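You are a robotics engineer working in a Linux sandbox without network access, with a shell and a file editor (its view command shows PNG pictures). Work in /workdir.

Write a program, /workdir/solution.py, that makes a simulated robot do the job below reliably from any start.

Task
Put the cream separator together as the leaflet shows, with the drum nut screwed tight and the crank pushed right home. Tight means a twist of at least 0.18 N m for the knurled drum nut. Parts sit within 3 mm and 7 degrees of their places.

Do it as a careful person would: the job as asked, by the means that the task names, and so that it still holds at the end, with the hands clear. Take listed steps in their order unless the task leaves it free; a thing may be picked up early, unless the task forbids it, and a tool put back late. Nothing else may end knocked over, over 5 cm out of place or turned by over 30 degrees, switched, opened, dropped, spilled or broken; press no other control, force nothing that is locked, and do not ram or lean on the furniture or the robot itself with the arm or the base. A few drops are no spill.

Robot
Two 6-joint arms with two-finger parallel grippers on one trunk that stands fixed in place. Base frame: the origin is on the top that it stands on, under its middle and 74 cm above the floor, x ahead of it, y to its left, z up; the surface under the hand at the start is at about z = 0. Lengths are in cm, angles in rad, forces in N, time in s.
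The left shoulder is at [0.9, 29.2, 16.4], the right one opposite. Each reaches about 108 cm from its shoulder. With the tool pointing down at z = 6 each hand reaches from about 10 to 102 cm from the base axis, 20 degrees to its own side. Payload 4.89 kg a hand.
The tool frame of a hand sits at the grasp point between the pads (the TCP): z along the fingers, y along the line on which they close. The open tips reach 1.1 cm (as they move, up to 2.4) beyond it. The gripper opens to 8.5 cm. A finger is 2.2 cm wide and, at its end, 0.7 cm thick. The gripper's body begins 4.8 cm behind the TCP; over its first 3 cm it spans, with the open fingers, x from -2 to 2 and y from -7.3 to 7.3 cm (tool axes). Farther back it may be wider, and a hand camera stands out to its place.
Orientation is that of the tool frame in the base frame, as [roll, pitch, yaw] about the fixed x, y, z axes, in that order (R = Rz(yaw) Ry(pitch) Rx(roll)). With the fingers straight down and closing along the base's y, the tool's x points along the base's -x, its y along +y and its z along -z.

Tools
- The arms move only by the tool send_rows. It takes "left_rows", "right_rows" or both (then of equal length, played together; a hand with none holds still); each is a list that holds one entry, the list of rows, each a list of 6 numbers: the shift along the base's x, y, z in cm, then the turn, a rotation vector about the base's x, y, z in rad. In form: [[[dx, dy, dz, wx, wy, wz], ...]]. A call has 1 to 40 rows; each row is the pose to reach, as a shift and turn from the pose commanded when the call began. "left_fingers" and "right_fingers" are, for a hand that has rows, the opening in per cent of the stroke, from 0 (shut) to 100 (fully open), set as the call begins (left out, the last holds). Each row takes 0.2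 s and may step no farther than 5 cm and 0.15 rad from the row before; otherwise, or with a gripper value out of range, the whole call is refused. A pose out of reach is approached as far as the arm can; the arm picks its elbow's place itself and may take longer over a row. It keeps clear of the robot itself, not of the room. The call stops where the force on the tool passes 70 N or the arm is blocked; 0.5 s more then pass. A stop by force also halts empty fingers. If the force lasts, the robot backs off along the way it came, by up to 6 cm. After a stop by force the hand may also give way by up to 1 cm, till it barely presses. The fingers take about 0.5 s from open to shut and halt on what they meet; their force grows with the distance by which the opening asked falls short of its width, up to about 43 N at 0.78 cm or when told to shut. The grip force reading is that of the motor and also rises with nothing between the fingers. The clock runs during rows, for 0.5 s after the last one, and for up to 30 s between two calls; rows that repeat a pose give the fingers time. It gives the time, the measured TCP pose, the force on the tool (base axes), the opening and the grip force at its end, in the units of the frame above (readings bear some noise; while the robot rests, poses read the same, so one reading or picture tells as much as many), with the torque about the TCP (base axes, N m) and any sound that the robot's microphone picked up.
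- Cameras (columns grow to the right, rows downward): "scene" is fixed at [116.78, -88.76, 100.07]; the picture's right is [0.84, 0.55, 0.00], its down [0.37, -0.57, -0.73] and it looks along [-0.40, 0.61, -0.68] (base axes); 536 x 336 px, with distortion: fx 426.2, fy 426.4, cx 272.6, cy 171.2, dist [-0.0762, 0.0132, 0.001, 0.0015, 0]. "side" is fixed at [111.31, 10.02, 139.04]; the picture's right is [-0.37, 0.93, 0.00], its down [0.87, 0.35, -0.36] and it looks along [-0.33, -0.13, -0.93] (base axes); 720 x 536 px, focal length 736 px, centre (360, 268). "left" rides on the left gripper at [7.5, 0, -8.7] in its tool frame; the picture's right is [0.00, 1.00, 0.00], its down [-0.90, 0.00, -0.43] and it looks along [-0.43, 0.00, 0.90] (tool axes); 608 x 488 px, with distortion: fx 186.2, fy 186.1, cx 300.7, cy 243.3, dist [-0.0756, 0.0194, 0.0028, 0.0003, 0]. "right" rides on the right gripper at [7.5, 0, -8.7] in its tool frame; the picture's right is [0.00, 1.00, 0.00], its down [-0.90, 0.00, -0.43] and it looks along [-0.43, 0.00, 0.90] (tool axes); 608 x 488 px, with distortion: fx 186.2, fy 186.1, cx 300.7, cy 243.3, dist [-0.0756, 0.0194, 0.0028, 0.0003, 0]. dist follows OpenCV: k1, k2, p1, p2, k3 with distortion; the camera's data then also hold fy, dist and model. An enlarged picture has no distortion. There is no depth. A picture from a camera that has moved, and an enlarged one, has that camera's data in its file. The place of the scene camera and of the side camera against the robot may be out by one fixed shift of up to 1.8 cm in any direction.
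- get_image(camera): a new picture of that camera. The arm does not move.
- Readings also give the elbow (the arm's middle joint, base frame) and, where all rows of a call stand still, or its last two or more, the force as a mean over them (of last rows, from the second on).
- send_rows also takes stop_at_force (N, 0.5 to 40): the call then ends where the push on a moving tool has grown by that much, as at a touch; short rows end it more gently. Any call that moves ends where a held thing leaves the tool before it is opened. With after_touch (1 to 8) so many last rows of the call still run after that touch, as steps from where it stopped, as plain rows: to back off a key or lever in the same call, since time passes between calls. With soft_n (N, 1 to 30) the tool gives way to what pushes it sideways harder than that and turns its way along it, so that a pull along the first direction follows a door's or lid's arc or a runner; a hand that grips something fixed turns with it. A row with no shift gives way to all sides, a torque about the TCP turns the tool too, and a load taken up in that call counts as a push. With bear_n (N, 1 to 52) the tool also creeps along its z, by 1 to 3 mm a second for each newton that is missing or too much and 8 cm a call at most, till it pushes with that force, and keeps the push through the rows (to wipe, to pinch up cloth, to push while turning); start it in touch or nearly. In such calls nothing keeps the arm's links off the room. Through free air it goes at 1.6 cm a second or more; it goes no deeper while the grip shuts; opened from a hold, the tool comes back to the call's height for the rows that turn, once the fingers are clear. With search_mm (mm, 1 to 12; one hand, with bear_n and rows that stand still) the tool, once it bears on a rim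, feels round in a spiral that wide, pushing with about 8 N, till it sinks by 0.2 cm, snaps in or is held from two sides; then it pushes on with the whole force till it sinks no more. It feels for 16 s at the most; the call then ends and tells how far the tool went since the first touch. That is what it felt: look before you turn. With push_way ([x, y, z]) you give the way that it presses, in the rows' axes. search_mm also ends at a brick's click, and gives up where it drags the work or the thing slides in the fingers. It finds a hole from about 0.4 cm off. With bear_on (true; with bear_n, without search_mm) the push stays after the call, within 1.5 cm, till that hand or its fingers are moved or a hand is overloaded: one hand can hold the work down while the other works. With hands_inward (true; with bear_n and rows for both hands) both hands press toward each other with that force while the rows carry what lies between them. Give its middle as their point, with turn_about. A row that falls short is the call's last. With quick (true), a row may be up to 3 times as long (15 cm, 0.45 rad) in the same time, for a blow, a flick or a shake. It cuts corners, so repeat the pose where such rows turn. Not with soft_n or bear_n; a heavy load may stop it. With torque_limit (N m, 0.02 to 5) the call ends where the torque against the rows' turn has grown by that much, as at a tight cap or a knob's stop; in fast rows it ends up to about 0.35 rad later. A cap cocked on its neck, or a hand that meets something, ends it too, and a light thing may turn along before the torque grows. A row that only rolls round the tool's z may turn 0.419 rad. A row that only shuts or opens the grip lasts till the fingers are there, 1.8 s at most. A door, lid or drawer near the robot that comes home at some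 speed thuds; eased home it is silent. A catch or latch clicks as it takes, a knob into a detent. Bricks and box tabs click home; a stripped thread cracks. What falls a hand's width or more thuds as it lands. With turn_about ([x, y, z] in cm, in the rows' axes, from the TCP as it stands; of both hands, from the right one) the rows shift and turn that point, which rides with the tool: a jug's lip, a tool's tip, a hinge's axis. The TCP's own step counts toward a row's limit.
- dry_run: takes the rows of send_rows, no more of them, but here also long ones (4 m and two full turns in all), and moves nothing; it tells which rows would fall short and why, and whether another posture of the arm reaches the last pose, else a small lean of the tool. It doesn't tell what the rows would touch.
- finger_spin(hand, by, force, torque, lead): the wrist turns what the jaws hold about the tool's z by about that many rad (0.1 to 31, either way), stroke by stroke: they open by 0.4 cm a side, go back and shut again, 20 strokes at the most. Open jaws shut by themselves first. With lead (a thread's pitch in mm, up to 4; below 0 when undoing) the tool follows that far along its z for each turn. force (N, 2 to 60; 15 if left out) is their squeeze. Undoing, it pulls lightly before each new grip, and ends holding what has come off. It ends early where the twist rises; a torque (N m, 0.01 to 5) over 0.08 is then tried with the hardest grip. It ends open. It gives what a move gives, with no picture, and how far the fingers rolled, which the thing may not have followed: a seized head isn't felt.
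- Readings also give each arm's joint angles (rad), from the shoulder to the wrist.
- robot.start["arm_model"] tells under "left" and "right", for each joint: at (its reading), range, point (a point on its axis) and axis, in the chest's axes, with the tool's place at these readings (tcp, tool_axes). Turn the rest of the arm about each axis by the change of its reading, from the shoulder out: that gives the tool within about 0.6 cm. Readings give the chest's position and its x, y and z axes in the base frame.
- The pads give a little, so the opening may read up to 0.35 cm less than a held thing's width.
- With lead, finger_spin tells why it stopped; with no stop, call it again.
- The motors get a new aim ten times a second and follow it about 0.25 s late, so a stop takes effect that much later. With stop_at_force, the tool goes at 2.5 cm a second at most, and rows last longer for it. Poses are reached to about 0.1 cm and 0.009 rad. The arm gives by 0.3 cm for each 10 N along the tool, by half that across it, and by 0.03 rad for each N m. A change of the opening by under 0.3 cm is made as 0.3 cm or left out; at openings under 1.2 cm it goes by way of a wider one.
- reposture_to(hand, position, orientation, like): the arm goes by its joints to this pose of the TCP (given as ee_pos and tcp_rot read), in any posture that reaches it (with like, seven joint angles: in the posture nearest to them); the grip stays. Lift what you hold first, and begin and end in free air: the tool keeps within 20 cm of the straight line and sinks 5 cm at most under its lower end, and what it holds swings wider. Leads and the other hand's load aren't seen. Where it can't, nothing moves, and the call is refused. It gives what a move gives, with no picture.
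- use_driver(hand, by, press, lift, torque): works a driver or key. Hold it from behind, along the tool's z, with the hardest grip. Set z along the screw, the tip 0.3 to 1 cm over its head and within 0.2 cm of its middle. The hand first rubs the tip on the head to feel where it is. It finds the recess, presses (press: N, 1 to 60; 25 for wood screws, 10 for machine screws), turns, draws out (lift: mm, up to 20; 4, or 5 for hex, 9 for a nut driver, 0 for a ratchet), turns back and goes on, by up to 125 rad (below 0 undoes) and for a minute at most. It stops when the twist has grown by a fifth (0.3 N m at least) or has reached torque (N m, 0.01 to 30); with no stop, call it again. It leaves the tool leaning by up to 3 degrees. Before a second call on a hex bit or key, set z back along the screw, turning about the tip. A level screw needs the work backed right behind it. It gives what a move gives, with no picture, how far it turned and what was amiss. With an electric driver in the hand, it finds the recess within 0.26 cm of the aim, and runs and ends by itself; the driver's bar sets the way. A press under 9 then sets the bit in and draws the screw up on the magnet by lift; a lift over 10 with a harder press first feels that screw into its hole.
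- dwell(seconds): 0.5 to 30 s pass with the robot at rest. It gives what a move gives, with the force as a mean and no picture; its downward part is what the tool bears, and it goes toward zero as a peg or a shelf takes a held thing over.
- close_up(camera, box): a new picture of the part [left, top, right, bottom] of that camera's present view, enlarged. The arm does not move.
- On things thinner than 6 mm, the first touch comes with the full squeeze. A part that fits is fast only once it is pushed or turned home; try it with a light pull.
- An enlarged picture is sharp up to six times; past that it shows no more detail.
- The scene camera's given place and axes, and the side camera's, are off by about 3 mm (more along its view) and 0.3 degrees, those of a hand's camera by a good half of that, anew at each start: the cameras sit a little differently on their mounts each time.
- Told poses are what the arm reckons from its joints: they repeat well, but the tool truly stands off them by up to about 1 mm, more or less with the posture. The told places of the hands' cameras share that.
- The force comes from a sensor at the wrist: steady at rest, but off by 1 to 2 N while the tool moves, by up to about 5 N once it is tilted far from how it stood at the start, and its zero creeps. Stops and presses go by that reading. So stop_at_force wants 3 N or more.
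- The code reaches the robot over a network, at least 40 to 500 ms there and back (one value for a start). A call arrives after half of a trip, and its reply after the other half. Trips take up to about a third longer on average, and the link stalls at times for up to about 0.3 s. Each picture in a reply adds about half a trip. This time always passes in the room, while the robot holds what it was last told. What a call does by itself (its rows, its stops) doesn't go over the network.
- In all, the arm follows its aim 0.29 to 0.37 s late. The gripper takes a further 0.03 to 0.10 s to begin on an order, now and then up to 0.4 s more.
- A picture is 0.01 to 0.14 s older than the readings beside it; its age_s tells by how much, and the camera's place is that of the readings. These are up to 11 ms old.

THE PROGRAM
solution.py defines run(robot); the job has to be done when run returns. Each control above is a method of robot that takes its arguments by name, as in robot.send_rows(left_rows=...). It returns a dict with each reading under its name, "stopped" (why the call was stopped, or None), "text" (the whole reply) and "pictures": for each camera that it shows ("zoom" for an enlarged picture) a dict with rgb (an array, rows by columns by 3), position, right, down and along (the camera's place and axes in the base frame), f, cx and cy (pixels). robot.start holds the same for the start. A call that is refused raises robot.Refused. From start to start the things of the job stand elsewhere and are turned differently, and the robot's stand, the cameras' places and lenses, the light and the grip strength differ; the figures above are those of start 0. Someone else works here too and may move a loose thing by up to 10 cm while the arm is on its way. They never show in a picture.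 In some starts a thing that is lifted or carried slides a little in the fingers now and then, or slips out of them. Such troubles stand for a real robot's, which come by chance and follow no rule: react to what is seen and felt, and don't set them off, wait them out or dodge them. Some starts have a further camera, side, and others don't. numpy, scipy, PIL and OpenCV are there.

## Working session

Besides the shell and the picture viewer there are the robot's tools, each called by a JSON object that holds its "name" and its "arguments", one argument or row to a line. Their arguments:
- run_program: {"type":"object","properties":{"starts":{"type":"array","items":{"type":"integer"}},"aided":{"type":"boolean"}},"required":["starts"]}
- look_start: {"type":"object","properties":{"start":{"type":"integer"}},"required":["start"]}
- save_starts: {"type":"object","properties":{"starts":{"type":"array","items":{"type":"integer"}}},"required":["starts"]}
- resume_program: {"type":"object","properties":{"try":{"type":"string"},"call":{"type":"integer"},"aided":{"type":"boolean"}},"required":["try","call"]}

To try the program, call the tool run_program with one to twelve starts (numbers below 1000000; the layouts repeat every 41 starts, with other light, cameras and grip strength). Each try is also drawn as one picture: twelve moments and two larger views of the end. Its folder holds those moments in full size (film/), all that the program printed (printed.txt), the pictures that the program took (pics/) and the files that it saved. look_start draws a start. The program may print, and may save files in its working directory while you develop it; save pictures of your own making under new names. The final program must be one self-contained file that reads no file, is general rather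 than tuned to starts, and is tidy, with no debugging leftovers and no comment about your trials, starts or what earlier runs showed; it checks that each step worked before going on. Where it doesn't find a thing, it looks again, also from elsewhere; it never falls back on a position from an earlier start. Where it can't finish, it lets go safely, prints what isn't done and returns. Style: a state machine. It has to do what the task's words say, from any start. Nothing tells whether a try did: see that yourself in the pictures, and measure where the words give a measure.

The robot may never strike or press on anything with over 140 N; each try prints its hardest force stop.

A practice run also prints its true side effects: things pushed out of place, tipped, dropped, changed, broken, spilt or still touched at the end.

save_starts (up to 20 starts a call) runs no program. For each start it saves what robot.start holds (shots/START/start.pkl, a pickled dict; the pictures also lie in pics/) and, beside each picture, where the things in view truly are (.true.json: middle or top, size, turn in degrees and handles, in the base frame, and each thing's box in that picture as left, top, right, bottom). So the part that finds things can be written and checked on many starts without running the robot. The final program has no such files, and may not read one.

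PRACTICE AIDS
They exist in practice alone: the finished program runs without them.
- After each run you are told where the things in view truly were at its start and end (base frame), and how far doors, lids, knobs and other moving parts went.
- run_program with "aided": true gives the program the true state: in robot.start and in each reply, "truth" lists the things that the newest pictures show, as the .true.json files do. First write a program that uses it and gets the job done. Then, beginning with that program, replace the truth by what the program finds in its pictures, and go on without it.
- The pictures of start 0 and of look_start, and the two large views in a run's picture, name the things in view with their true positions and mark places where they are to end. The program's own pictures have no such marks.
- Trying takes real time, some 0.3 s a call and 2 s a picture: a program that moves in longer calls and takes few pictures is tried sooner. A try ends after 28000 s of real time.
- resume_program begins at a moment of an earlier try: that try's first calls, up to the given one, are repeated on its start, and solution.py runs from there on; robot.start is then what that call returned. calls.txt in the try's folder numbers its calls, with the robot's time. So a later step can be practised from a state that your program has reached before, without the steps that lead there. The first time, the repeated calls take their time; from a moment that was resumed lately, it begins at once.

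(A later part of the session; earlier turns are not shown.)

```bash
cd /workdir/dev; cat c_vis.py; cat z_dev.py; cat lg.sh fl.sh mk.sh ed.py
```

```text
# ------------------------------------------------------------------ vision

class View:
    """An enlarged picture (these have no distortion) and the place of its camera."""

    def __init__(self, picture, correction=None, known=None):
        self.rgb = np.ascontiguousarray(picture["rgb"])
        right, along = unit(picture["right"]), unit(picture["along"])
        right = unit(right - along * (right @ along))
        self.camera = Pose(picture["position"], np.c_[right, np.cross(along, right), along])
        if correction is not None:
            self.camera = self.camera @ correction
        self.f, self.centre = float(picture["f"]), np.array([picture["cx"], picture["cy"]], float) - PIXEL_MIDDLE
        self.size = np.array(self.rgb.shape[1::-1])
        self.known = np.ones(self.rgb.shape[:2], bool) if known is None else known
        self.blinds = []  # shapes and poses that hide a part of the picture

    def tone(self):
        return cv2.GaussianBlur(cv2.sqrt(self.rgb + np.float32(8)), (0, 0), 0.8)

    def grain(self):
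        slope = np.linalg.norm(self.tone[::4, 2::4] - self.tone[::4, :-2:4], axis=2) / 2
        return float(np.quantile(np.r_[slope[self.known[::4, 2::4]], 1], 0.4)) + 0.02

    @property
    def eye(self):
        return self.camera.p

    def project(self, points):
        q = (np.asarray(points, float) - self.camera.p) @ self.camera.R
        return self.centre + self.f * q[..., :2] / np.maximum(q[..., 2:], 1e-3)

    def rays(self, pixels):
        q = (np.asarray(pixels, float) - self.centre) / self.f
        return np.concatenate([q, np.ones_like(q[..., :1])], -1) @ self.camera.R.T

    def on_plane(self, pixels, height):
        rays = self.rays(pixels)
        return self.eye + rays * (height - self.eye[2]) / rays[..., 2:]

    def scale(self, point):
        """Pixels to the cm at this point."""
        return self.f / max((point - self.eye) @ self.camera.axis, 1.0)

    def shows(self, pixels, margin=3):
        inside = ((pixels >= margin) & (pixels <= self.size - 1 - margin)).all(axis=-1)
        column, row = np.moveaxis(np.clip(pixels, 0, self.size - 1).astype(int), -1, 0)
        return inside & self.known[row, column]

    def sample(self, image, pixels):
        pixels = np.asarray(pixels, np.float32)
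        flat = pixels.reshape(len(pixels), -1, 2)
        values = cv2.remap(image, flat, None, cv2.INTER_LINEAR, borderMode=cv2.BORDER_REPLICATE)
        return values.reshape(pixels.shape[:-1] + image.shape[2:])

    def edge_profiles(self, pixels, normals, reach):
        """How clear an edge is (0 to 1) at each whole step of -reach..reach pixels along the normals."""
        along = normals[:, ::-1] * [1, -1]
        grid = (pixels[:, None, None] + np.arange(-reach - 2, reach + 3)[:, None, None] * normals[:, None, None]
                + np.array([-2.0, 0.0, 2.0])[:, None] * along[:, None, None])
        tone = self.sample(self.tone, grid)
        mean = tone.mean(axis=2)
        across = np.linalg.norm(mean[:, 2:] - mean[:, :-2], axis=2) / 2
        lengthwise = np.linalg.norm(tone[:, 1:-1, 2] - tone[:, 1:-1, 0], axis=2) / 4
        before, here, after = across[:, :-2], across[:, 1:-1], across[:, 2:]
        peak = (here > before) & (here >= after)
        offset = np.arange(-reach, reach + 1) + 0.5 * (after - before) / np.maximum(2 * here - before - after, 1e-6) * peak
        strength = np.maximum(here - 1.5 * lengthwise[:, 1:-1] - self.grain, 0)
        return offset, peak * strength / (strength + 2.5 * self.grain)


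PIXEL_MIDDLE = 0.5


class Fit:
    """A shape's pose, with the share of its edges that the pictures confirm."""

    def __init__(self, pose, support=0.0, count=0):
        self.pose, self.support, self.count = pose, support, count


def seen_edges(shape, pose, view, others):
    return shape.edges(pose, view.eye, max(6.0 / view.scale(pose(shape.middle)), 0.12), [*view.blinds, *others])


def edge_terms(shape, pose, view, blur, model):
    """Pairs a shape's edges with the picture's: world points, pixel normals, offsets, weights and matches."""
    scale = view.scale(pose(shape.middle))
    points, ways = model
    world = pose(points)
    pixels = view.project(world)
    normals = unit(view.project(world + 0.01 * ways @ pose.R.T) - pixels)[:, ::-1] * [1, -1]
    inside = view.shows(pixels)
    if inside.sum() < 4:
        return None
    world, pixels, normals = world[inside], pixels[inside], normals[inside]
    sigma = max(blur * scale, 0.9)
    offset, clear = view.edge_profiles(pixels, normals, int(np.ceil(2.5 * sigma)))
    like = clear * np.exp(-0.5 * (offset / sigma) ** 2)
    total = like.sum(axis=1)
    return world, normals, (like * offset).sum(axis=1) / (total + 1e-9), total / (total + 0.25) / sigma ** 2, like.max(axis=1)


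def pixel_slopes(view, world, normals):
    """How far each point's image moves along its normal for a shift of the point."""
    q = (world - view.eye) @ view.camera.R
    slopes = np.c_[normals, -(normals * q[:, :2]).sum(axis=1) / q[:, 2]] * (view.f / q[:, 2:])
    return slopes @ view.camera.R.T


def fit_shape(shape, pose, views, free, others=(), blurs=(0.2, 0.1, 0.05, 0.025), frame=np.eye(3)):
    """Moves a shape till its edges lie on those of the pictures.

    free gives how far the pose is in doubt: three shifts and three turns in the axes of frame.
    """
    start, free = pose, np.asarray(free, float)
    support, count = 0.0, 0
    for blur in blurs:
        models = [seen_edges(shape, pose, view, others) for view in views]
        for _ in range(6):
            drift = np.r_[(pose.p - start.p) @ frame, rotvec_of(pose.R @ start.R.T) @ frame] / np.maximum(free, 1e-9)
            H, g, likes = np.eye(6), -drift * (free > 0), [np.zeros(0)]
            for view, model in zip(views, models):
                terms = edge_terms(shape, pose, view, blur, model)
                if terms:
                    world, normals, offset, weight, like = terms
                    slopes = pixel_slopes(view, world, normals)
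                    J = np.c_[slopes @ frame, np.cross(world - pose.p, slopes) @ frame] * free
                    H, g = H + 0.25 * (J.T * weight) @ J, g + 0.25 * J.T @ (weight * offset)
                    likes.append(like)
            step = 1.4 * np.linalg.solve(H, g) * free
            pose = pose.shifted(frame @ step[:3]).turned(turn(frame @ step[3:]))
            likes = np.concatenate(likes)
            support, count = float(likes.mean()) if len(likes) else 0.0, len(likes)
            if np.linalg.norm(step[:3]) + shape.radius * np.linalg.norm(step[3:]) < 0.04 * blur:
                break
    return Fit(pose, support, count)


def calibrate(shape, pose, views):
    """Finds how a hand's camera truly sits on its mount, from views of one thing that stands level."""
    free = np.array([0.5, 0.5, 0.03, 0, 0, 0.05, 0.2, 0.2, 0.3, 0.004, 0.004, 0.004])
    told, total, correction = [view.camera for view in views], np.zeros(12), Pose()
    for blur in np.repeat([0.25, 0.15, 0.08, 0.04, 0.025], 4):
        H, g = np.eye(12), -total
        for view in views:
            terms = edge_terms(shape, pose, view, blur, seen_edges(shape, pose, view, ()))
            if terms:
                world, normals, offset, weight, _ = terms
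                slopes, R = pixel_slopes(view, world, normals), view.camera.R
                J = np.c_[slopes, np.cross(world - pose.p, slopes), -slopes @ R, -np.cross(world - view.eye, slopes) @ R]
                H, g = H + 0.02 * ((J * free).T * weight) @ (J * free), g + 0.02 * (J * free).T @ (weight * offset)
        step = np.linalg.solve(H, g)
        total, step = total + step, step * free
        pose, correction = pose.shifted(step[:3]).turned(turn(step[3:6])), correction @ Pose(step[6:9], turn(step[9:]))
        for view, camera in zip(views, told):
            view.camera = camera @ correction
    return pose, correction



# ---- development logging (not part of the final program)
import time, pickle
def r2(v,n=2): return np.round(np.asarray(v,float),n).tolist()
def ps(P): return '%s y%.0f t%.1f'%(r2(P.p),np.degrees(P.yaw),np.degrees(P.tilt))
NAMES={'stand':'separator stand','seal':'drum seal','distributor':'milk distributor','hood':'drum hood','float':'milk float','stopper':'milk stopper','crank':'separator crank'}
SHAPES={id(p.shape):p.name for p in PARTS+FIXTURES+[stand]}
DEV={'job':None,'n':0,'state':'','truth':[]}
_fit=fit_shape
def fit_shape(shape,pose,views,free,others=(),*a,**k):
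    f=_fit(shape,pose,views,free,others,*a,**k)
    if views and not isinstance(views[0],TopView) and not DEV.get('quiet'):
        name=SHAPES.get(id(shape),'machine'); m=f.pose(shape.middle)
        T=sorted([t for t in DEV['truth'] if t['name']==NAMES.get(name,name)],key=lambda t:np.linalg.norm(m-t['centre']))
        print('      fit %s s%.2f n%d d%s -> %s'%(name,f.support,f.count,r2(f.pose.p-pose.p),ps(f.pose)),('err %s t%s'%(r2(m-T[0]['centre']),T[0]['tilt']) if T else ''),'#%d'%DEV['n'])
        v=views[-1]; im=v.rgb[:,:,::-1].copy(); pts,_=seen_edges(shape,f.pose,v,others)
        for u,w in v.project(f.pose(pts)):
            if abs(u)<5000 and abs(w)<5000: cv2.circle(im,(int(u*16),int(w*16)),14,(0,255,0),-1,cv2.LINE_AA,4)
        cv2.imwrite('o%03d_%s_%s.jpg'%(DEV['n'],DEV['state'],name.replace(' ','_')),im,[1,80]); DEV['n']+=1
    return f
_call=Link.call
def call(self,control,**a):
    r=_call(self,control,**a); DEV['calls']=DEV.get('calls',0)+1
    if r.get('truth'): DEV['truth']=r['truth']
    job=DEV['job']; h=job.hand
    opts={k:(r2(v) if not isinstance(v,str) else v) for k,v in a.items() if not k.endswith('_rows') and k not in('hand','push_way')}
    notes=[l[:230] for l in r['text'].split('\n') if not l.startswith(('clock','left_','right_','chest','stops so far','Nothing in')) and 'joints allow' not in l and 'changed by as much as was asked' not in l and l.strip()]
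    if control!='close_up' and (notes or r['stopped'] or set(opts)-{'left_fingers','right_fingers'} or opts):
        print('    c%d %s %s -> %s w%.2f F%s T%s'%(DEV['calls'],control.replace('send_rows',''),str(opts).replace("'",''),r2(h.pose.p),h.opening,r2(h.force,1),r2(h.reading('torque'))),('load '+ps(h.load)) if h.held else '',' | '.join(notes))
    return r
Link.call=call
def logged(name):
    f=getattr(Job,name)
    def g(self):
        DEV['job']=self; DEV['state']=name; t=time.process_time()
        print('%s %s %s t=%.0f c%d'%(name.upper(),STEPS[self.done].part.name if self.done<len(STEPS) else '',self.hand.side,self.link.last['clock'],DEV.get('calls',0)),flush=True)
        s=f(self)
        if name=='survey' and self.machine:
            for h in self.hands: print('   calib',h.side,r2(h.correction.p),r2(np.degrees(rotvec_of(h.correction.R))))
            print('   '+'; '.join('%s %s %.2f'%(t.part.name,ps(t.pose),t.support) for t in [self.machine]+self.fixtures+self.loose),'missing',[p.name for p in self.missing()])
            pickle.dump([(t.part.name,t.pose.p,t.pose.R,t.support) for t in [self.machine]+self.fixtures+self.loose],open('found.pkl','wb'))
        if name=='search': print('   '+'; '.join('%s %s %.2f'%(t.part.name,ps(t.pose),t.support) for t in self.loose if t.part is self.step.part),'missing',[p.name for p in self.missing()])
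        if name in('choose','approach','carry') and self.plan: print('      plan',self.hand.side,'cost %.2f lean %.0f'%(self.plan.cost,np.degrees(lean_of(self.plan.tool))),r2(self.plan.tool.p),'j',r2(self.plan.joints,1),'cpu %.1f'%(time.process_time()-t))
        return s
    setattr(Job,name,g)
for s_ in State:
    if s_ is not State.END: logged(s_.name.lower())

_onlook=Onlooker.look
def onlook(self,point,machine,blinds,others=()):
    DEV['quiet']=True; t=time.process_time()
    v=_onlook(self,point,machine,blinds,others); DEV['quiet']=False
    s=_fit(machine.shape,machine.pose,v,np.zeros(6),others,(0.04,)) if v else Fit(None)
    print('      onlook',len(v),None if self.error is None else r2(self.error),'s%.2f n%d cpu%.1f'%(s.support,s.count,time.process_time()-t))
    return v
Onlooker.look=onlook

import sys
_run=run
def run(robot):
    sys.stdout=open('log.txt','w',buffering=1)
    try: _run(robot)
    except Exception:
        import traceback; print('crash',traceback.format_exc()[-500:].replace('\n',' | '))
    finally: sys.stdout=sys.__stdout__; print(''.join(l for l in open('log.txt') if l[0].islower() or l.startswith(('Not put','The '))) [-700:])

def raw_view(v): return dict(jpg=cv2.imencode('.png',v.rgb)[1],p=v.camera.p,R=v.camera.R,f=v.f,centre=v.centre,blind=[(b.p,b.R) for _,b in v.blinds[:1]])
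def raw_things(ts): return [(t.part.name,t.pose.p,t.pose.R,t.support) for t in ts]
def truth_of(part,m):
    T=sorted([t for t in DEV['truth'] if t['name']==NAMES.get(part.name,part.name)],key=lambda t:np.linalg.norm(m-t['centre']))
    return ('err %s t%s'%(r2(m-T[0]['centre'],1),T[0]['tilt'])) if T else ''
_locate=locate
def locate(part,sights,area,known):
    DEV['quiet']=True; t=time.process_time(); n=DEV['loc']=DEV.get('loc',0)+1
    pickle.dump(dict(part=part.name,sights=[[raw_view(v) for v in s] for s in sights],area=area,known=raw_things(known),done=DEV['job'].done,truth=DEV['truth']),open('loc%02d.pkl'%n,'wb'))
    r=_locate(part,sights,area,known); DEV['quiet']=False
    print('      locate L%d %s cpu%.0f:'%(n,part.name,time.process_time()-t),'; '.join('%s %.2f %s'%(ps(x.pose),x.support,truth_of(part,x.middle)) for x in r[:3]))
    return r
_recheck=Job.recheck
def recheck(self,sights):
    DEV['quiet']=True; before={t:t.pose for t in self.loose}; _recheck(self,sights); DEV['quiet']=False
    ch=['%s %s'%(t.part.name,'gone %.2f'%t.support if t not in self.loose else 'moved %s %.2f'%(r2(t.pose.p-P.p),t.support)) for t,P in before.items() if t not in self.loose or t.pose is not P]
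    if ch: print('      recheck','; '.join(ch))
Job.recheck=recheck
_retry=Job.retry
def retry(self,why,*a):
    if 'left the' in why: print('      LOST at',r2(self.spot,1),'stand',r2(self.machine.pose.p[:2],1))
    return _retry(self,why,*a)
Job.retry=retry
#!/bin/bash
# lg.sh RUN [from-regex] [n]: compact log
f=/workdir/runs/$1/log.txt
awk -v re="${2:-^SURVEY}" '$0~re{p=1} p' $f | grep -v -E "fingers: 100.0\} .*w8.[45].* T\[[^]]*\] *$|^RELEASE|^GRIP" | sed -E 's/ T\[[^]]*\]//; s/(left|right)_fingers/f/; s/stop_at_force/saf/; s/; the commanded pose is now.*//; s/, /,/g; s/^ +/ /' | cut -c1-${W:-190} | head -${3:-60}
#!/bin/bash
# filter for logs on stdin
grep -v -E "^RELEASE|fit machine s[0-9.]+ n[0-9]+ d\[0.0, 0.0, 0.0\]" | sed -E 's/ T\[[^]]*\]//; s/(left|right)_fingers/f/; s/stop_at_force/saf/; s/; the commanded pose is now.*//; s/, /,/g; s/^ +/ /; s/hardest press of base.*//' | cut -c1-${W:-190}
#!/bin/bash
# ./mk.sh [extra dev files]; no extras = the final program
cd /workdir/dev; cat a_geom.py b_parts.py b_table.py c_vis.py f_find.py d_arm.py e_hand.py g_plan.py h_job.py "$@" > /workdir/solution.py
python3 -m pyflakes /workdir/solution.py 2>/dev/null | head; python3 -c "import ast;ast.parse(open('/workdir/solution.py').read())"
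def sub(f,a,b,n=1):
    s=open('/workdir/dev/'+f).read(); assert s.count(a)>=1,(f,a); assert n==0 or s.count(a)==n,(f,a,s.count(a)); open('/workdir/dev/'+f,'w').write(s.replace(a,b))
def between(f,a,b,new):
    s=open('/workdir/dev/'+f).read(); i=s.index(a); j=s.index(b,i+1); open('/workdir/dev/'+f,'w').write(s[:i]+new+s[j:])
```

```bash
cd /workdir/dev; cat b_parts.py b_table.py e_hand.py
```

```text
# ------------------------------------------------------------------- parts
# A part's origin is the middle of its underside, z its axis.

ALONG_X = turn(Y * np.pi / 2)


def rod(a, b, radius):
    a, b = np.array(a, float), np.array(b, float)
    length = np.linalg.norm(b - a)
    return Lathe([(0, 0), (radius, 0), (radius, length), (0, length)], Pose(a, swing(Z, b - a)), plain=(1, 2))


def link(a, b, width, thickness):
    """A flat bar between two points (y, z) of the gripper."""
    a, b = np.r_[0, a], np.r_[0, b]
    return Block((-width / 2, -thickness / 2, -0.5), (width / 2, thickness / 2, np.linalg.norm(b - a) + 0.5),
                 Pose(a, turn(-X * np.arctan2(b[1] - a[1], b[2] - a[2]))))


def tip_reach(opening):
    """How far the finger tips stand beyond the TCP."""
    return -3.3 + float(np.sqrt(5.72 ** 2 - (opening / 2 - 0.6) ** 2))


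@functools.lru_cache(maxsize=None)
def gripper_shape(opening):
    half, tip, shut = opening / 2, tip_reach(opening), 1 - opening / 8.5
    pieces = [Block((-2, -3.7, -8), (2, 3.7, -6)), Block((-2, -2.2, -6), (2, 2.2, -4.8)),
              Block((-4.5, -2, -12.5), (-2, 2, -8.3)), Block((3, -1.6, -12.5), (9.8, 1.6, -9.2)),
              Lathe([(0, -19), (4, -19), (4, -13), (3.8, -7.5), (0, -7.5)])]
    for s in (-1, 1):
        pieces += [Block((-1.1, s * half, tip - 3.75), (1.1, s * (half + 0.7), tip)),
                   Block((-0.8, s * (half + 0.7), tip - 4.4), (0.8, s * (half + 1.35), tip - 0.6)),
                   link((s * (half + 0.75), tip - 4.45), (s * (half + 2.55), tip - 5.1), 2.7, 1.1),
                   link((s * 1.32, -7.75), (s * (half + 0.75), tip - 4.45), 3.8, 1.1),
                   link((s * (half + 2.55), tip - 5.1), (s * (6.3 - 0.75 * shut), -8.7 + 2.4 * shut), 2.2, 1.2)]
    return Shape(*pieces)


def gripper(opening):
    return gripper_shape(round(float(np.clip(opening, 0, 8.5)), 1))


SEAT_LEVEL = 5.4  # of the stand's steel plate
SHAFT_LEVEL = 7.5  # of the crank shaft
SHAFT_END = 10.9

STAND = Shape(
    Lathe([(4.6, 1.4), (4.6, 5.0), (4.65, 5.0), (4.65, SEAT_LEVEL), (3.98, SEAT_LEVEL), (3.98, 6.3), (3.82, 6.5),
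           (3.68, 6.5), (3.68, SEAT_LEVEL), (0, SEAT_LEVEL)], plain=(0, 1)),
    Block((-0.5, -0.5, SEAT_LEVEL), (0.5, 0.5, 6.7)),
    Block((8.6, -0.5, SHAFT_LEVEL - 0.5), (SHAFT_END, 0.5, SHAFT_LEVEL + 0.5)),
    Lathe([(0, 5.6), (2.8, 5.9), (2.8, 8.4), (0, 8.8)], Pose((0, 0, SHAFT_LEVEL), ALONG_X)),
    Block((5.75, -1.77, 1.4), (8.45, 1.77, 5.4)),
    Block((-6.4, -6.2, 0.2), (8.8, 6.2, 1.35), trim=1.8))
DRUM = Shape(
    Lathe([(0, 1.5), (3.1, 1.5), (3.1, 1.8), (2.47, 1.8), (2.47, 2.02), (2.3, 2.2), (0.6, 2.2), (0.6, 9.62),
           (0.48, 9.8), (0, 9.8)]),
    Block((-1.27, -1.27, 0), (1.27, 1.27, 1.5)))
SEAL = Shape(Lathe([(2.54, 0), (3.05, 0), (3.05, 0.4), (2.54, 0.4), (2.54, 0)]))
DISTRIBUTOR = Shape(Lathe([(0.76, 0), (2.15, 0), (2.15, 0.08), (0.97, 1.2), (0.85, 1.2), (0.85, 4.5), (0.77, 4.6),
                           (0.64, 4.6), (0.64, 0.12), (0.76, 0)]))
DISC = Shape(Lathe([(2.36, 0), (2.6, 0), (1.3, 1.28), (1.3, 1.42), (1.14, 1.61), (0.915, 1.61), (0.915, 1.22),
                    (1.22, 1.22), (2.36, 0)]))
BRASS_CONE = Shape(Lathe([(2.36, 0), (2.6, 0), (1.31, 1.27), (1.31, 1.42), (1.0, 1.42), (1.0, 2.2), (0.66, 2.2),
                          (0.66, 1.25), (1.22, 1.25), (2.36, 0)]))
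HOOD = Shape(Lathe([(2.83, 0), (3, 0), (3, 4), (1.5, 5.5), (1.5, 6.3), (0.65, 6.3), (0.65, 6.15), (2.73, 3.9),
                    (2.73, 0.15), (2.83, 0)], plain=(7,)))
NUT = Shape(Lathe([(0.63, 0), (1.5, 0), (1.5, 1.0), (1.45, 1.1), (0.63, 1.1), (0.63, 0)], plain=(2,)))
STEEL_SPOUT = Shape(
    Lathe([(4.11, 0), (4.3, 0), (4.3, 5), (3.95, 5), (3.95, 5.6), (3.79, 5.8), (3.65, 5.8), (3.65, 5), (4.01, 4.7),
           (4.01, 0.15), (4.11, 0)], plain=(8,)),
    rod((4.2, 0, 3.5), (9.15, 0, 2.95), 0.65), rod((9.15, 0, 2.95), (10, 0, 2), 0.65))
CREAM_SPOUT = Shape(
    Lathe([(4.11, 0), (4.3, 0), (4.3, 3.55), (2.42, 4.85), (2.42, 5.92), (2.18, 5.92), (2.06, 5.77), (2.06, 4.85),
           (4.01, 3.45), (4.01, 0.15), (4.11, 0)], plain=(8,)),
    rod((4.2, 0, 2.6), (9.15, 0, 2.05), 0.68), rod((9.15, 0, 2.05), (10.1, 0, 1), 0.68))
CHAMBER = Shape(Lathe([(0, 0), (1.85, 0), (2.03, 0.3), (2.03, 0.7), (2.9, 0.7), (2.9, 3.18), (2.78, 3.3), (2.6, 3.3),
                       (2.6, 1), (0, 1)], plain=(2,)))
FLOAT = Shape(Lathe([(0, 0), (2.05, 0), (2.2, 0.15), (2.2, 0.82), (2.05, 1.02), (0.6, 1.02), (0.6, 1.9), (0.5, 2),
                     (0, 2)]))
TANK = Shape(Lathe([(0, 0.8), (3.05, 0.8), (3.11, 0), (3.35, 0), (3.35, 0.8), (6.28, 2.73), (6.7, 6.2), (6.83, 6.4),
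                    (6.67, 6.6), (6.5, 6.35), (6.08, 2.78), (3.08, 1), (0.9, 1), (0.9, 2.6), (0.62, 2.6), (0.62, 1),
                    (0, 1)], plain=(6, 8)))
STOPPER = Shape(Lathe([(0, 0), (0.33, 0), (0.5, 0.3), (0.5, 6.3)]), Block((-1.7, -0.57, 6.3), (1.7, 0.57, 7.5), trim=0.15))
# The crank's origin is the mouth of its socket; x runs out along the shaft, z from the handle to the hub.
CRANK = Shape(Block((0, -1, -1), (2.4, 1, 1)), Block((1.5, -0.55, -5.85), (2.4, 0.55, -1), trim=0.15),
              Lathe([(0, 0), (0.7, 0), (1, 0.45), (1, 3.75), (0.7, 4.2), (0, 4.2)], Pose((2.4, 0, -5), ALONG_X), plain=(2, 3)))
PEG = [(0.95, 0.8), (0.95, 2.9), (0.72, 2.9), (0.72, 3.3), (0, 3.3)]
PEDESTAL = Shape(Lathe([(2.64, 0.8), (2.64, 1.7), (2.08, 1.7), (2.08, 2.1), (0, 2.1)]))  # the seal's, at the tray's origin
HOLDER = np.array([8.4, 8.4, 0.8])  # the foot of the stopper's holder
TRAY = Shape(
    Block((-4.25, -12.65, 0), (29.45, 21.05, 0.8)), Block((-0.42, -8.82, 0.8), (0.42, -7.98, 1.7)),
    Block(HOLDER - [1.12, 1.12, 0], HOLDER + [1.12, 1.12, 1.6]),
    *[Lathe(PEG, Pose((x, y, 0))) for x in (16.8, 25.2) for y in (-8.4, 0, 8.4, 16.8)])
MAT = Shape(Block((-16.85, -12.45, 0), (16.85, 12.45, 0.8)))
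TUB = Shape(Block((-13.4, -8.1, 0), (13.4, 8.1, 8), trim=2))
LEAFLET = Shape(Block((-0.3, -21, 0.2), (0, 21, 30.2), Pose(R=turn(-Y * np.pi / 6))))


class Grip:
    """A way to hold a part: the point between the pads, and the part's width there.

    The fingers close along the x of frame (the part's own, if left out). They and the point are turned about its z
    by one of spins, and lean about the closing line to either side by one of leans. bites tell where on the pads
    the point may lie: how far from their middle line and from their ends. gap is the room left on each side when
    they are open, ask the opening that is asked to hold the part. The hand comes and goes along its fingers, unless
    the grip is plumb. Fingers that stand out under the part let it go short of its place, by drop.
    """

    def __init__(self, point, width, bites, leans=(0,), spins=range(0, 180, 15), gap=0.5, ask=0.0, cost=0.0,
                 frame=Pose(), plumb=False, drop=0.0):
        self.point, self.width, self.frame, self.plumb = np.array(point, float), width, frame, plumb
        self.bites = sorted({(side * aside, deep) for aside, deep in bites for side in (-1, 1)})
        self.leans, self.spins = np.radians(np.union1d(leans, np.negative(leans))), np.radians(spins)
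        self.open, self.ask, self.cost, self.drop = min(width + 2 * gap, 8.5), ask, cost, drop

    def way_out(self, tool):
        return Z if self.plumb else -tool.axis

    def holds(self):
        """Each pose of the tool in the part's frame, with what it costs."""
        found = []
        for spin, lean, flip, (aside, deep) in itertools.product(self.spins, self.leans, (1, -1), self.bites):
            R = turn(Z * spin) @ turn(X * lean) @ np.c_[flip * Y, flip * X, -Z]
            tool = Pose(turn(Z * spin) @ self.point - R @ [aside, 0, tip_reach(self.width) - deep], R)
            found.append((self.cost + abs(lean) + 0.4 * abs(aside), self.frame @ tool))
        return found


class Part:
    """A kind of thing: its shape and colour, how it is wont to rest, and its grips.

    tilts are its turns about its own x as it is wont to lie, rests the turns in which to put it down, best first.
    From a tilt of up to rights it falls upright by itself. period is the turn about its axis that leaves it looking
    the same (0 for a turned part). A thing with a round core is found by that core first.
    """

    def __init__(self, name, shape, colour="plain", grips=(), count=1, tilts=(0,), rests=(np.eye(3),), rights=0,
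                 period=0.0, cored=False):
        self.name, self.shape, self.colour, self.grips, self.count = name, shape, colour, grips, count
        self.tilts, self.rests, self.rights, self.period = np.radians(tilts), rests, np.radians(rights), period
        self.core = Shape(shape.pieces[0]) if cored else None

    def at_rest(self, R):
        """Whether the part lies in one of its rests with these axes."""
        return any(R[2] @ rest[2] > 0.97 if self.period else abs(R[2, 2] - rest[2, 2]) < 0.03 for rest in self.rests)


FULL = 2 * np.pi
SLANTS = (15, 30, 45, 55, 65, 80, 95, 110, 125)
LYING = turn(X * np.pi / 2)
ON_SOCKET = turn(-Y * np.arctan2(4.85, 1.5))  # the crank stands on its socket's mouth and its arm's end
CORNERS = [(0, 0.8), (0.55, 0.55), (0.8, 0.3)]


def by_tube(height):
    """The grip on a spout's tube, which leaves it at this height."""
    return Grip((0, 0, 2.9), 1.3, CORNERS[:2], (20, 35, 50, 70, 90), range(0, 180, 30), cost=3,
                frame=Pose((4.2, 0, height), swing(Z, (4.95, 0, -0.55))))


stand = Part("stand", STAND, "any", period=FULL, cored=True)
tray = Part("tray", TRAY, period=FULL)
mat = Part("mat", MAT, period=np.pi)
leaflet = Part("leaflet", LEAFLET, period=FULL)
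tub = Part("tub", TUB, period=np.pi)
pedestal = Part("pedestal", PEDESTAL)
FIXTURES = [tray, mat, leaflet, tub, pedestal]

drum = Part("drum bottom", DRUM, tilts=(0, 40, 107), rights=15, grips=[
    Grip((0, 0, 8.3), 1.2, [(0, 1.5)]), Grip((0, 0, 5.5), 1.2, CORNERS[:2], SLANTS, cost=0.5),
    Grip((0, 0, 1.65), 6.2, CORNERS[:2], SLANTS[2:], cost=2)])
WALL = dict(point=(2.82, 0, 0.06), width=0.5, bites=[(1.1, 0)], leans=(45,), gap=0.4, plumb=True, drop=0.4)
seal = Part("seal", SEAL, "red", grips=[Grip(**WALL, spins=range(0, 360, 30))])
RAISED_WALL = [Grip(**WALL, spins=(0,)), Grip(**WALL, spins=(-15, 15), cost=0.5)]
ON_RIM = [Grip((3.42, 0, 0.5), 0, [(0, 0)], spins=(0,), gap=0), Grip((0, 3.82, 0.5), 0, [(0, 0)], spins=(-90,), gap=0)]
distributor = Part("distributor", DISTRIBUTOR, rights=40, grips=[
    Grip((0, 0, 3.5), 1.7, [(0, 1.2)]), Grip((0, 0, 3.0), 1.7, CORNERS, SLANTS, cost=0.5)])
BY_RIM = Grip((0, 0, 0), 5.2, CORNERS, (0, *SLANTS), cost=2, drop=0.55)
disc = Part("cone disc", DISC, count=7, rights=70, grips=[
    Grip((0, 0, 0), 5.2, [(0, 0.78)], drop=0.55), Grip((0, 0, 1.35), 2.6, [(0, 0.4)], ask=2.2, cost=1), BY_RIM])
brass_cone = Part("brass cone", BRASS_CONE, "brass", rights=65, grips=[Grip((0, 0, 1.85), 2.0, [(0, 0.35)]), BY_RIM])
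hood = Part("hood", HOOD, rights=40, grips=[
    Grip((0, 0, 3.2), 6.0, [(0, 1.0)]), Grip((0, 0, 5.9), 3.0, [(0, 0.35)], cost=1),
    Grip((0, 0, 3.0), 6.0, [(0, 0.8)], SLANTS, cost=1)])
nut = Part("drum nut", NUT, "brass", rights=55, grips=[
    Grip((0, 0, 0.6), 2.9, [(0, 0.35)]), Grip((0, 0, 0.55), 2.9, CORNERS[1:], SLANTS[:6], cost=2)])
steel_spout = Part("steel spout", STEEL_SPOUT, rights=50, period=FULL, cored=True, grips=[
    Grip((0, 0, 5.35), 7.9, [(0, 0.28)]), by_tube(3.5)])
cream_spout = Part("cream spout", CREAM_SPOUT, rights=50, period=FULL, cored=True, grips=[
    Grip((0, 0, 5.45), 4.85, [(0, 0.5)]), Grip((0, 0, 5.45), 4.85, CORNERS[2:], SLANTS[:5], cost=2), by_tube(2.6)])
chamber = Part("float chamber", CHAMBER, rights=45, grips=[Grip((0, 0, 2.2), 5.8, [(0, 0.8)], (0, *SLANTS))])
milk_float = Part("float", FLOAT, rights=70, grips=[
    Grip((0, 0, 1.55), 1.2, [(0, 0.38)], gap=0.3), Grip((0, 0, 0.5), 4.4, CORNERS, (0, *SLANTS), cost=2)])
tank = Part("tank", TANK, rights=70, grips=[
    Grip((0, 0, 2.0), 1.8, [(0, 0.7)]), Grip((0, 0, 2.0), 1.8, CORNERS[1:2], (15, 30), cost=1),
    Grip((0, 0, 0.3), 6.7, CORNERS[2:], (110, 125), cost=2)])
stopper = Part("stopper", STOPPER, "dark", tilts=(90,), rests=[LYING], period=np.pi, grips=[
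    Grip((0, 0, 6.9), 3.4, [(0, 0.45), (0.75, 0.35), (0.8, 0.25)], (0, *SLANTS[:-1]), (0,), gap=0.4),
    *[Grip((0, 0, z), 1.0, [(0, 0.35), (0.8, 0.25)], SLANTS[:-1], (0,), gap=0.4, cost=0.5) for z in (2.5, 3.5, 4.5)],
    Grip((0, 0, 6.9), 1.14, [(0, 0.5)], spins=(90,), cost=0.3)])
crank = Part("crank", CRANK, "red", tilts=(90, -90), rests=[ON_SOCKET, LYING, LYING.T], period=FULL, grips=[
    Grip((0, -1.4, 0), 2.0, [(0, 0.7)], range(10, 65, 10), (90,)),
    *[Grip((1.95, 0, z), 0.9, [(0.7, 0.4), (0.4, 0.6)], (45, 55, 65), (0,), gap=0.35, cost=1) for z in (-2.3, -2.7)],
    *[Grip((0, 0, z), 2.0, CORNERS[:2], range(30, 155, 15), (0,), frame=Pose((2.4, 0, -5), ALONG_X)) for z in (2.0, 3.0)],
    Grip((1.2, 0, 0), 2.4, CORNERS[:2], range(45, 140, 15), (0,), cost=1)])
PARTS = [drum, seal, distributor, disc, brass_cone, hood, nut, steel_spout, cream_spout, chamber, milk_float, tank,
         stopper, crank]
REVERSIBLE = [seal, nut]  # either way up


class Step:
    """One step of the leaflet: where a part sits in the stand's frame, and how it gets there.

    It comes along way from a distance of travel, takes hold at a distance of mouth and is let go at a distance of
    drop. It is then pressed with press, and the wrist must be free to turn clockwise by sweep.
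    """

    def __init__(self, part, place, travel, mouth, yaw=0.0, way=Z, drop=0.0, press=0.0, sweep=0.0):
        self.part, self.seat = part, upright(place, np.radians(yaw))
        self.travel, self.mouth, self.way, self.drop, self.press, self.sweep = travel, mouth, way, drop, press, sweep


SHAFT_TOP = 15.6  # of the seated drum bottom


def over_shaft(part, height, mouth=SHAFT_TOP, **how):
    return Step(part, Z * height, SHAFT_TOP + 0.7 - height, mouth - height, **how)


STEPS = [
    Step(drum, Z * 5.8, 1.8, 0.9, sweep=2.0),
    over_shaft(seal, 7.6),
    over_shaft(distributor, 8.0),
    *[over_shaft(disc, 8.1 + 0.5 * k, 11.4, drop=0.3 * (k == 0)) for k in range(disc.count)],
    over_shaft(brass_cone, 11.6, 14.35),
    over_shaft(hood, 8.0, 9.45, press=10),
    over_shaft(nut, 14.35, drop=0.9, sweep=4.0),
    Step(steel_spout, Z * 5.9, 10.5, 0.7, yaw=195, press=8),
    Step(cream_spout, Z * 11.0, 5.4, 0.7, yaw=280, press=8),
    Step(chamber, Z * 16.1, 1.6, 0.7, press=8),
    Step(milk_float, Z * 17.1, 3.0, 2.3),
    Step(tank, Z * 18.6, 1.8, 0.8, press=8),
    Step(stopper, Z * 19.6, 2.6, 1.6, press=5),
    Step(crank, (8.8, 0, SHAFT_LEVEL), 3.0, 2.1, way=X, drop=1.2)]


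class Hand:
    """One arm with its gripper and camera."""

    def __init__(self, link, side):
        self.link, self.side = link, side
        start = link.robot.start
        self.arm = Arm(start, side)
        picture = start["pictures"][side]
        self.lens = float(picture["f"]), np.array([picture["cx"], picture["cy"]]), np.array(picture["rgb"].shape[1::-1])
        self.mount = self.pose.inv() @ View(picture).camera
        self.correction = Pose()  # of the camera's place on its mount
        self.held = None  # the thing in the fingers
        self.hold = Pose()  # its pose in the tool's frame
        self.slipped = False  # whether the robot has felt it leave the fingers

    def reading(self, name):
        return np.array(self.link.last[f"{self.side}_{name}"], float)

    @property
    def pose(self):
        return Pose(self.reading("ee_pos"), Rotation.from_euler("xyz", self.reading("tcp_rot")).as_matrix())

    @property
    def joints(self):
        return self.reading("joint angles")[Arm.JOINTS]

    @property
    def opening(self):
        return float(self.reading("gripper_width"))

    @property
    def force(self):
        return self.reading("mean force" if f"{self.side}_mean force" in self.link.last else "contact_force")

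    @property
    def camera(self):
        return self.pose @ self.mount @ self.correction

    @property
    def blinds(self):
        """What of this arm may hide things from a camera."""
        return [(gripper(self.opening), self.pose), (Balls(*self.arm.links(self.joints)), Pose())]

    @property
    def load(self):
        """The pose of the held thing."""
        return self.pose @ self.hold

    def play(self, poses, opening=None, **options):
        """Sends poses as rows. Gives why the hand stopped early, or None."""
        if opening is not None:
            options[f"{self.side}_fingers"] = float(np.clip(opening / 8.5 * 100, 0, 100))
        start = self.pose
        while poses:
            rows = []
            for pose in poses[:40]:
                w = rotvec_of(pose.R @ start.R.T)
                if rows and np.linalg.norm(w) > 2.9:
                    break
                rows.append([float(v) for v in np.r_[pose.p - start.p, w]])
            stopped = self.link.call("send_rows", **{f"{self.side}_rows": [rows]}, **options)["stopped"]
            if stopped:
                self.slipped |= "left the tool" in stopped
                return stopped
            poses, start = poses[len(rows):], poses[len(rows) - 1]
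        return None

    def move(self, *legs, step=4.0, opening=None, **options):
        """Goes through legs, each a pose or a list of poses, easing off at the end of each."""
        poses, here = [], self.pose
        for leg in legs:
            poses += eased([here] + (leg if isinstance(leg, list) else [leg]), step)
            here = poses[-1]
        return self.play(poses + [here], opening, **options)

    def creep(self, goal, way, marks=(), force=4.0):
        """Goes to goal against the direction way till the tool meets something; slowly at the end and at marks."""
        left = float((self.pose.p - goal.p) @ way)
        poses = eased([self.pose, goal.shifted(way * left)], 0.6)
        while left > 0:
            slow = min(abs(left - mark) for mark in (0, *marks))
            left = max(left - np.clip(slow - 0.35, 0.1, 0.45), 0)
            poses.append(goal.shifted(way * left))
        return self.play(poses + [goal], stop_at_force=force)

    def bear(self, way, force, rows=5, **options):
        """Presses along way with this force."""
        return self.play([self.pose] * rows, bear_n=force, push_way=[float(v) for v in way], **options)

    def fingers(self, opening):
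        return self.play([self.pose] * 3, opening)

    def look(self, points, margin=1.0):
        """An enlarged picture that takes in these points."""
        f, centre, size = self.lens
        q = self.camera.inv()(np.atleast_2d(points))
        depth = np.maximum(q[:, 2:], 3.0)
        pixels, pad = centre + f * q[:, :2] / depth, f * margin / depth
        low, high = np.clip((pixels - pad).min(axis=0), 0, size), np.clip((pixels + pad).max(axis=0), 0, size)
        half = size / 2 * np.clip(((high - low) / size).max(), 1 / 6, 1)
        middle = np.clip((low + high) / 2, half, size - half)
        box = [int(round(v)) for v in np.r_[middle - half, middle + half]]
        view = View(self.link.call("close_up", camera=self.side, box=box)["pictures"]["zoom"], self.correction)
        view.blinds = self.blinds[:1]
        return view


class Onlooker:
    """The fixed scene camera. Its told place is off, so each picture is lined up on the machine."""

    def __init__(self, link):
        self.link, self.whole = link, View(link.robot.start["pictures"]["scene"])
        self.error = None  # by how much things seem shifted

    def look(self, point, machine, blinds, others=()):
        """A list of one enlarged picture round a point near the machine, or of none if it can't be lined up."""
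        half = self.whole.size / 12
        middle = np.clip(self.whole.project(point + (0 if self.error is None else self.error)), half, self.whole.size - half)
        box = [int(round(v)) for v in np.r_[middle - half, middle + half]]
        view = View(self.link.call("close_up", camera="scene", box=box)["pictures"]["zoom"])
        told, steps = view.camera, np.arange(-2.8, 2.9, 0.4)

        def line_up(error, free, blurs):
            view.camera, view.blinds = told.shifted(-error), blinds
            fit = fit_shape(machine.shape, machine.pose, [view], np.r_[free, 0, 0, 0], others, blurs, told.R)
            return fit.support * (fit.count > 60), error + fit.pose.p - machine.pose.p

        errors = [self.error]
        if self.error is None:
            errors = [told.R @ (a, b, 0) for a in steps for b in steps]
            errors = sorted(errors, key=lambda error: -line_up(error, (0, 0, 0), (0.15,))[0])[:6]
        support, error = max((line_up(error, (0.2, 0.2, 0.3), (0.15, 0.08, 0.04)) for error in errors), key=lambda fit: fit[0])
        if support < 0.25:
            return []
        view.camera, self.error = told.shifted(-error), error
        return [view]


def pointing_down(position, yaw=0.0):
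    return Pose(position, turn(Z * yaw) @ DOWN)


def eased(path, step, turn_step=0.13):
    """Poses for rows along a path, with short rows at both ends."""
    lengths = [max(np.linalg.norm(b.p - a.p) / step, np.linalg.norm(rotvec_of(b.R @ a.R.T)) / turn_step, 1e-6)
               for a, b in zip(path, path[1:])]
    marks = np.r_[0, np.cumsum(lengths)]
    for count in range(1, 400):
        speeds = np.minimum(np.minimum(np.arange(count) + 1, count - np.arange(count)) * 0.34, 1)
        if speeds.sum() >= marks[-1]:
            break
    poses = []
    for mark in np.cumsum(speeds) / speeds.sum() * marks[-1]:
        i = min(np.searchsorted(marks, mark), len(lengths)) - 1
        poses.append(path[i].toward(path[i + 1], (mark - marks[i]) / lengths[i]))
    return poses


class Link:
    """The connection to the robot; keeps the newest readings."""

    def __init__(self, robot):
        self.robot, self.last = robot, robot.start

    def call(self, control, **arguments):
        reply = getattr(self.robot, control)(**arguments)
        self.last = reply if "left_ee_pos" in reply else {**self.last, **reply}
        return reply
```

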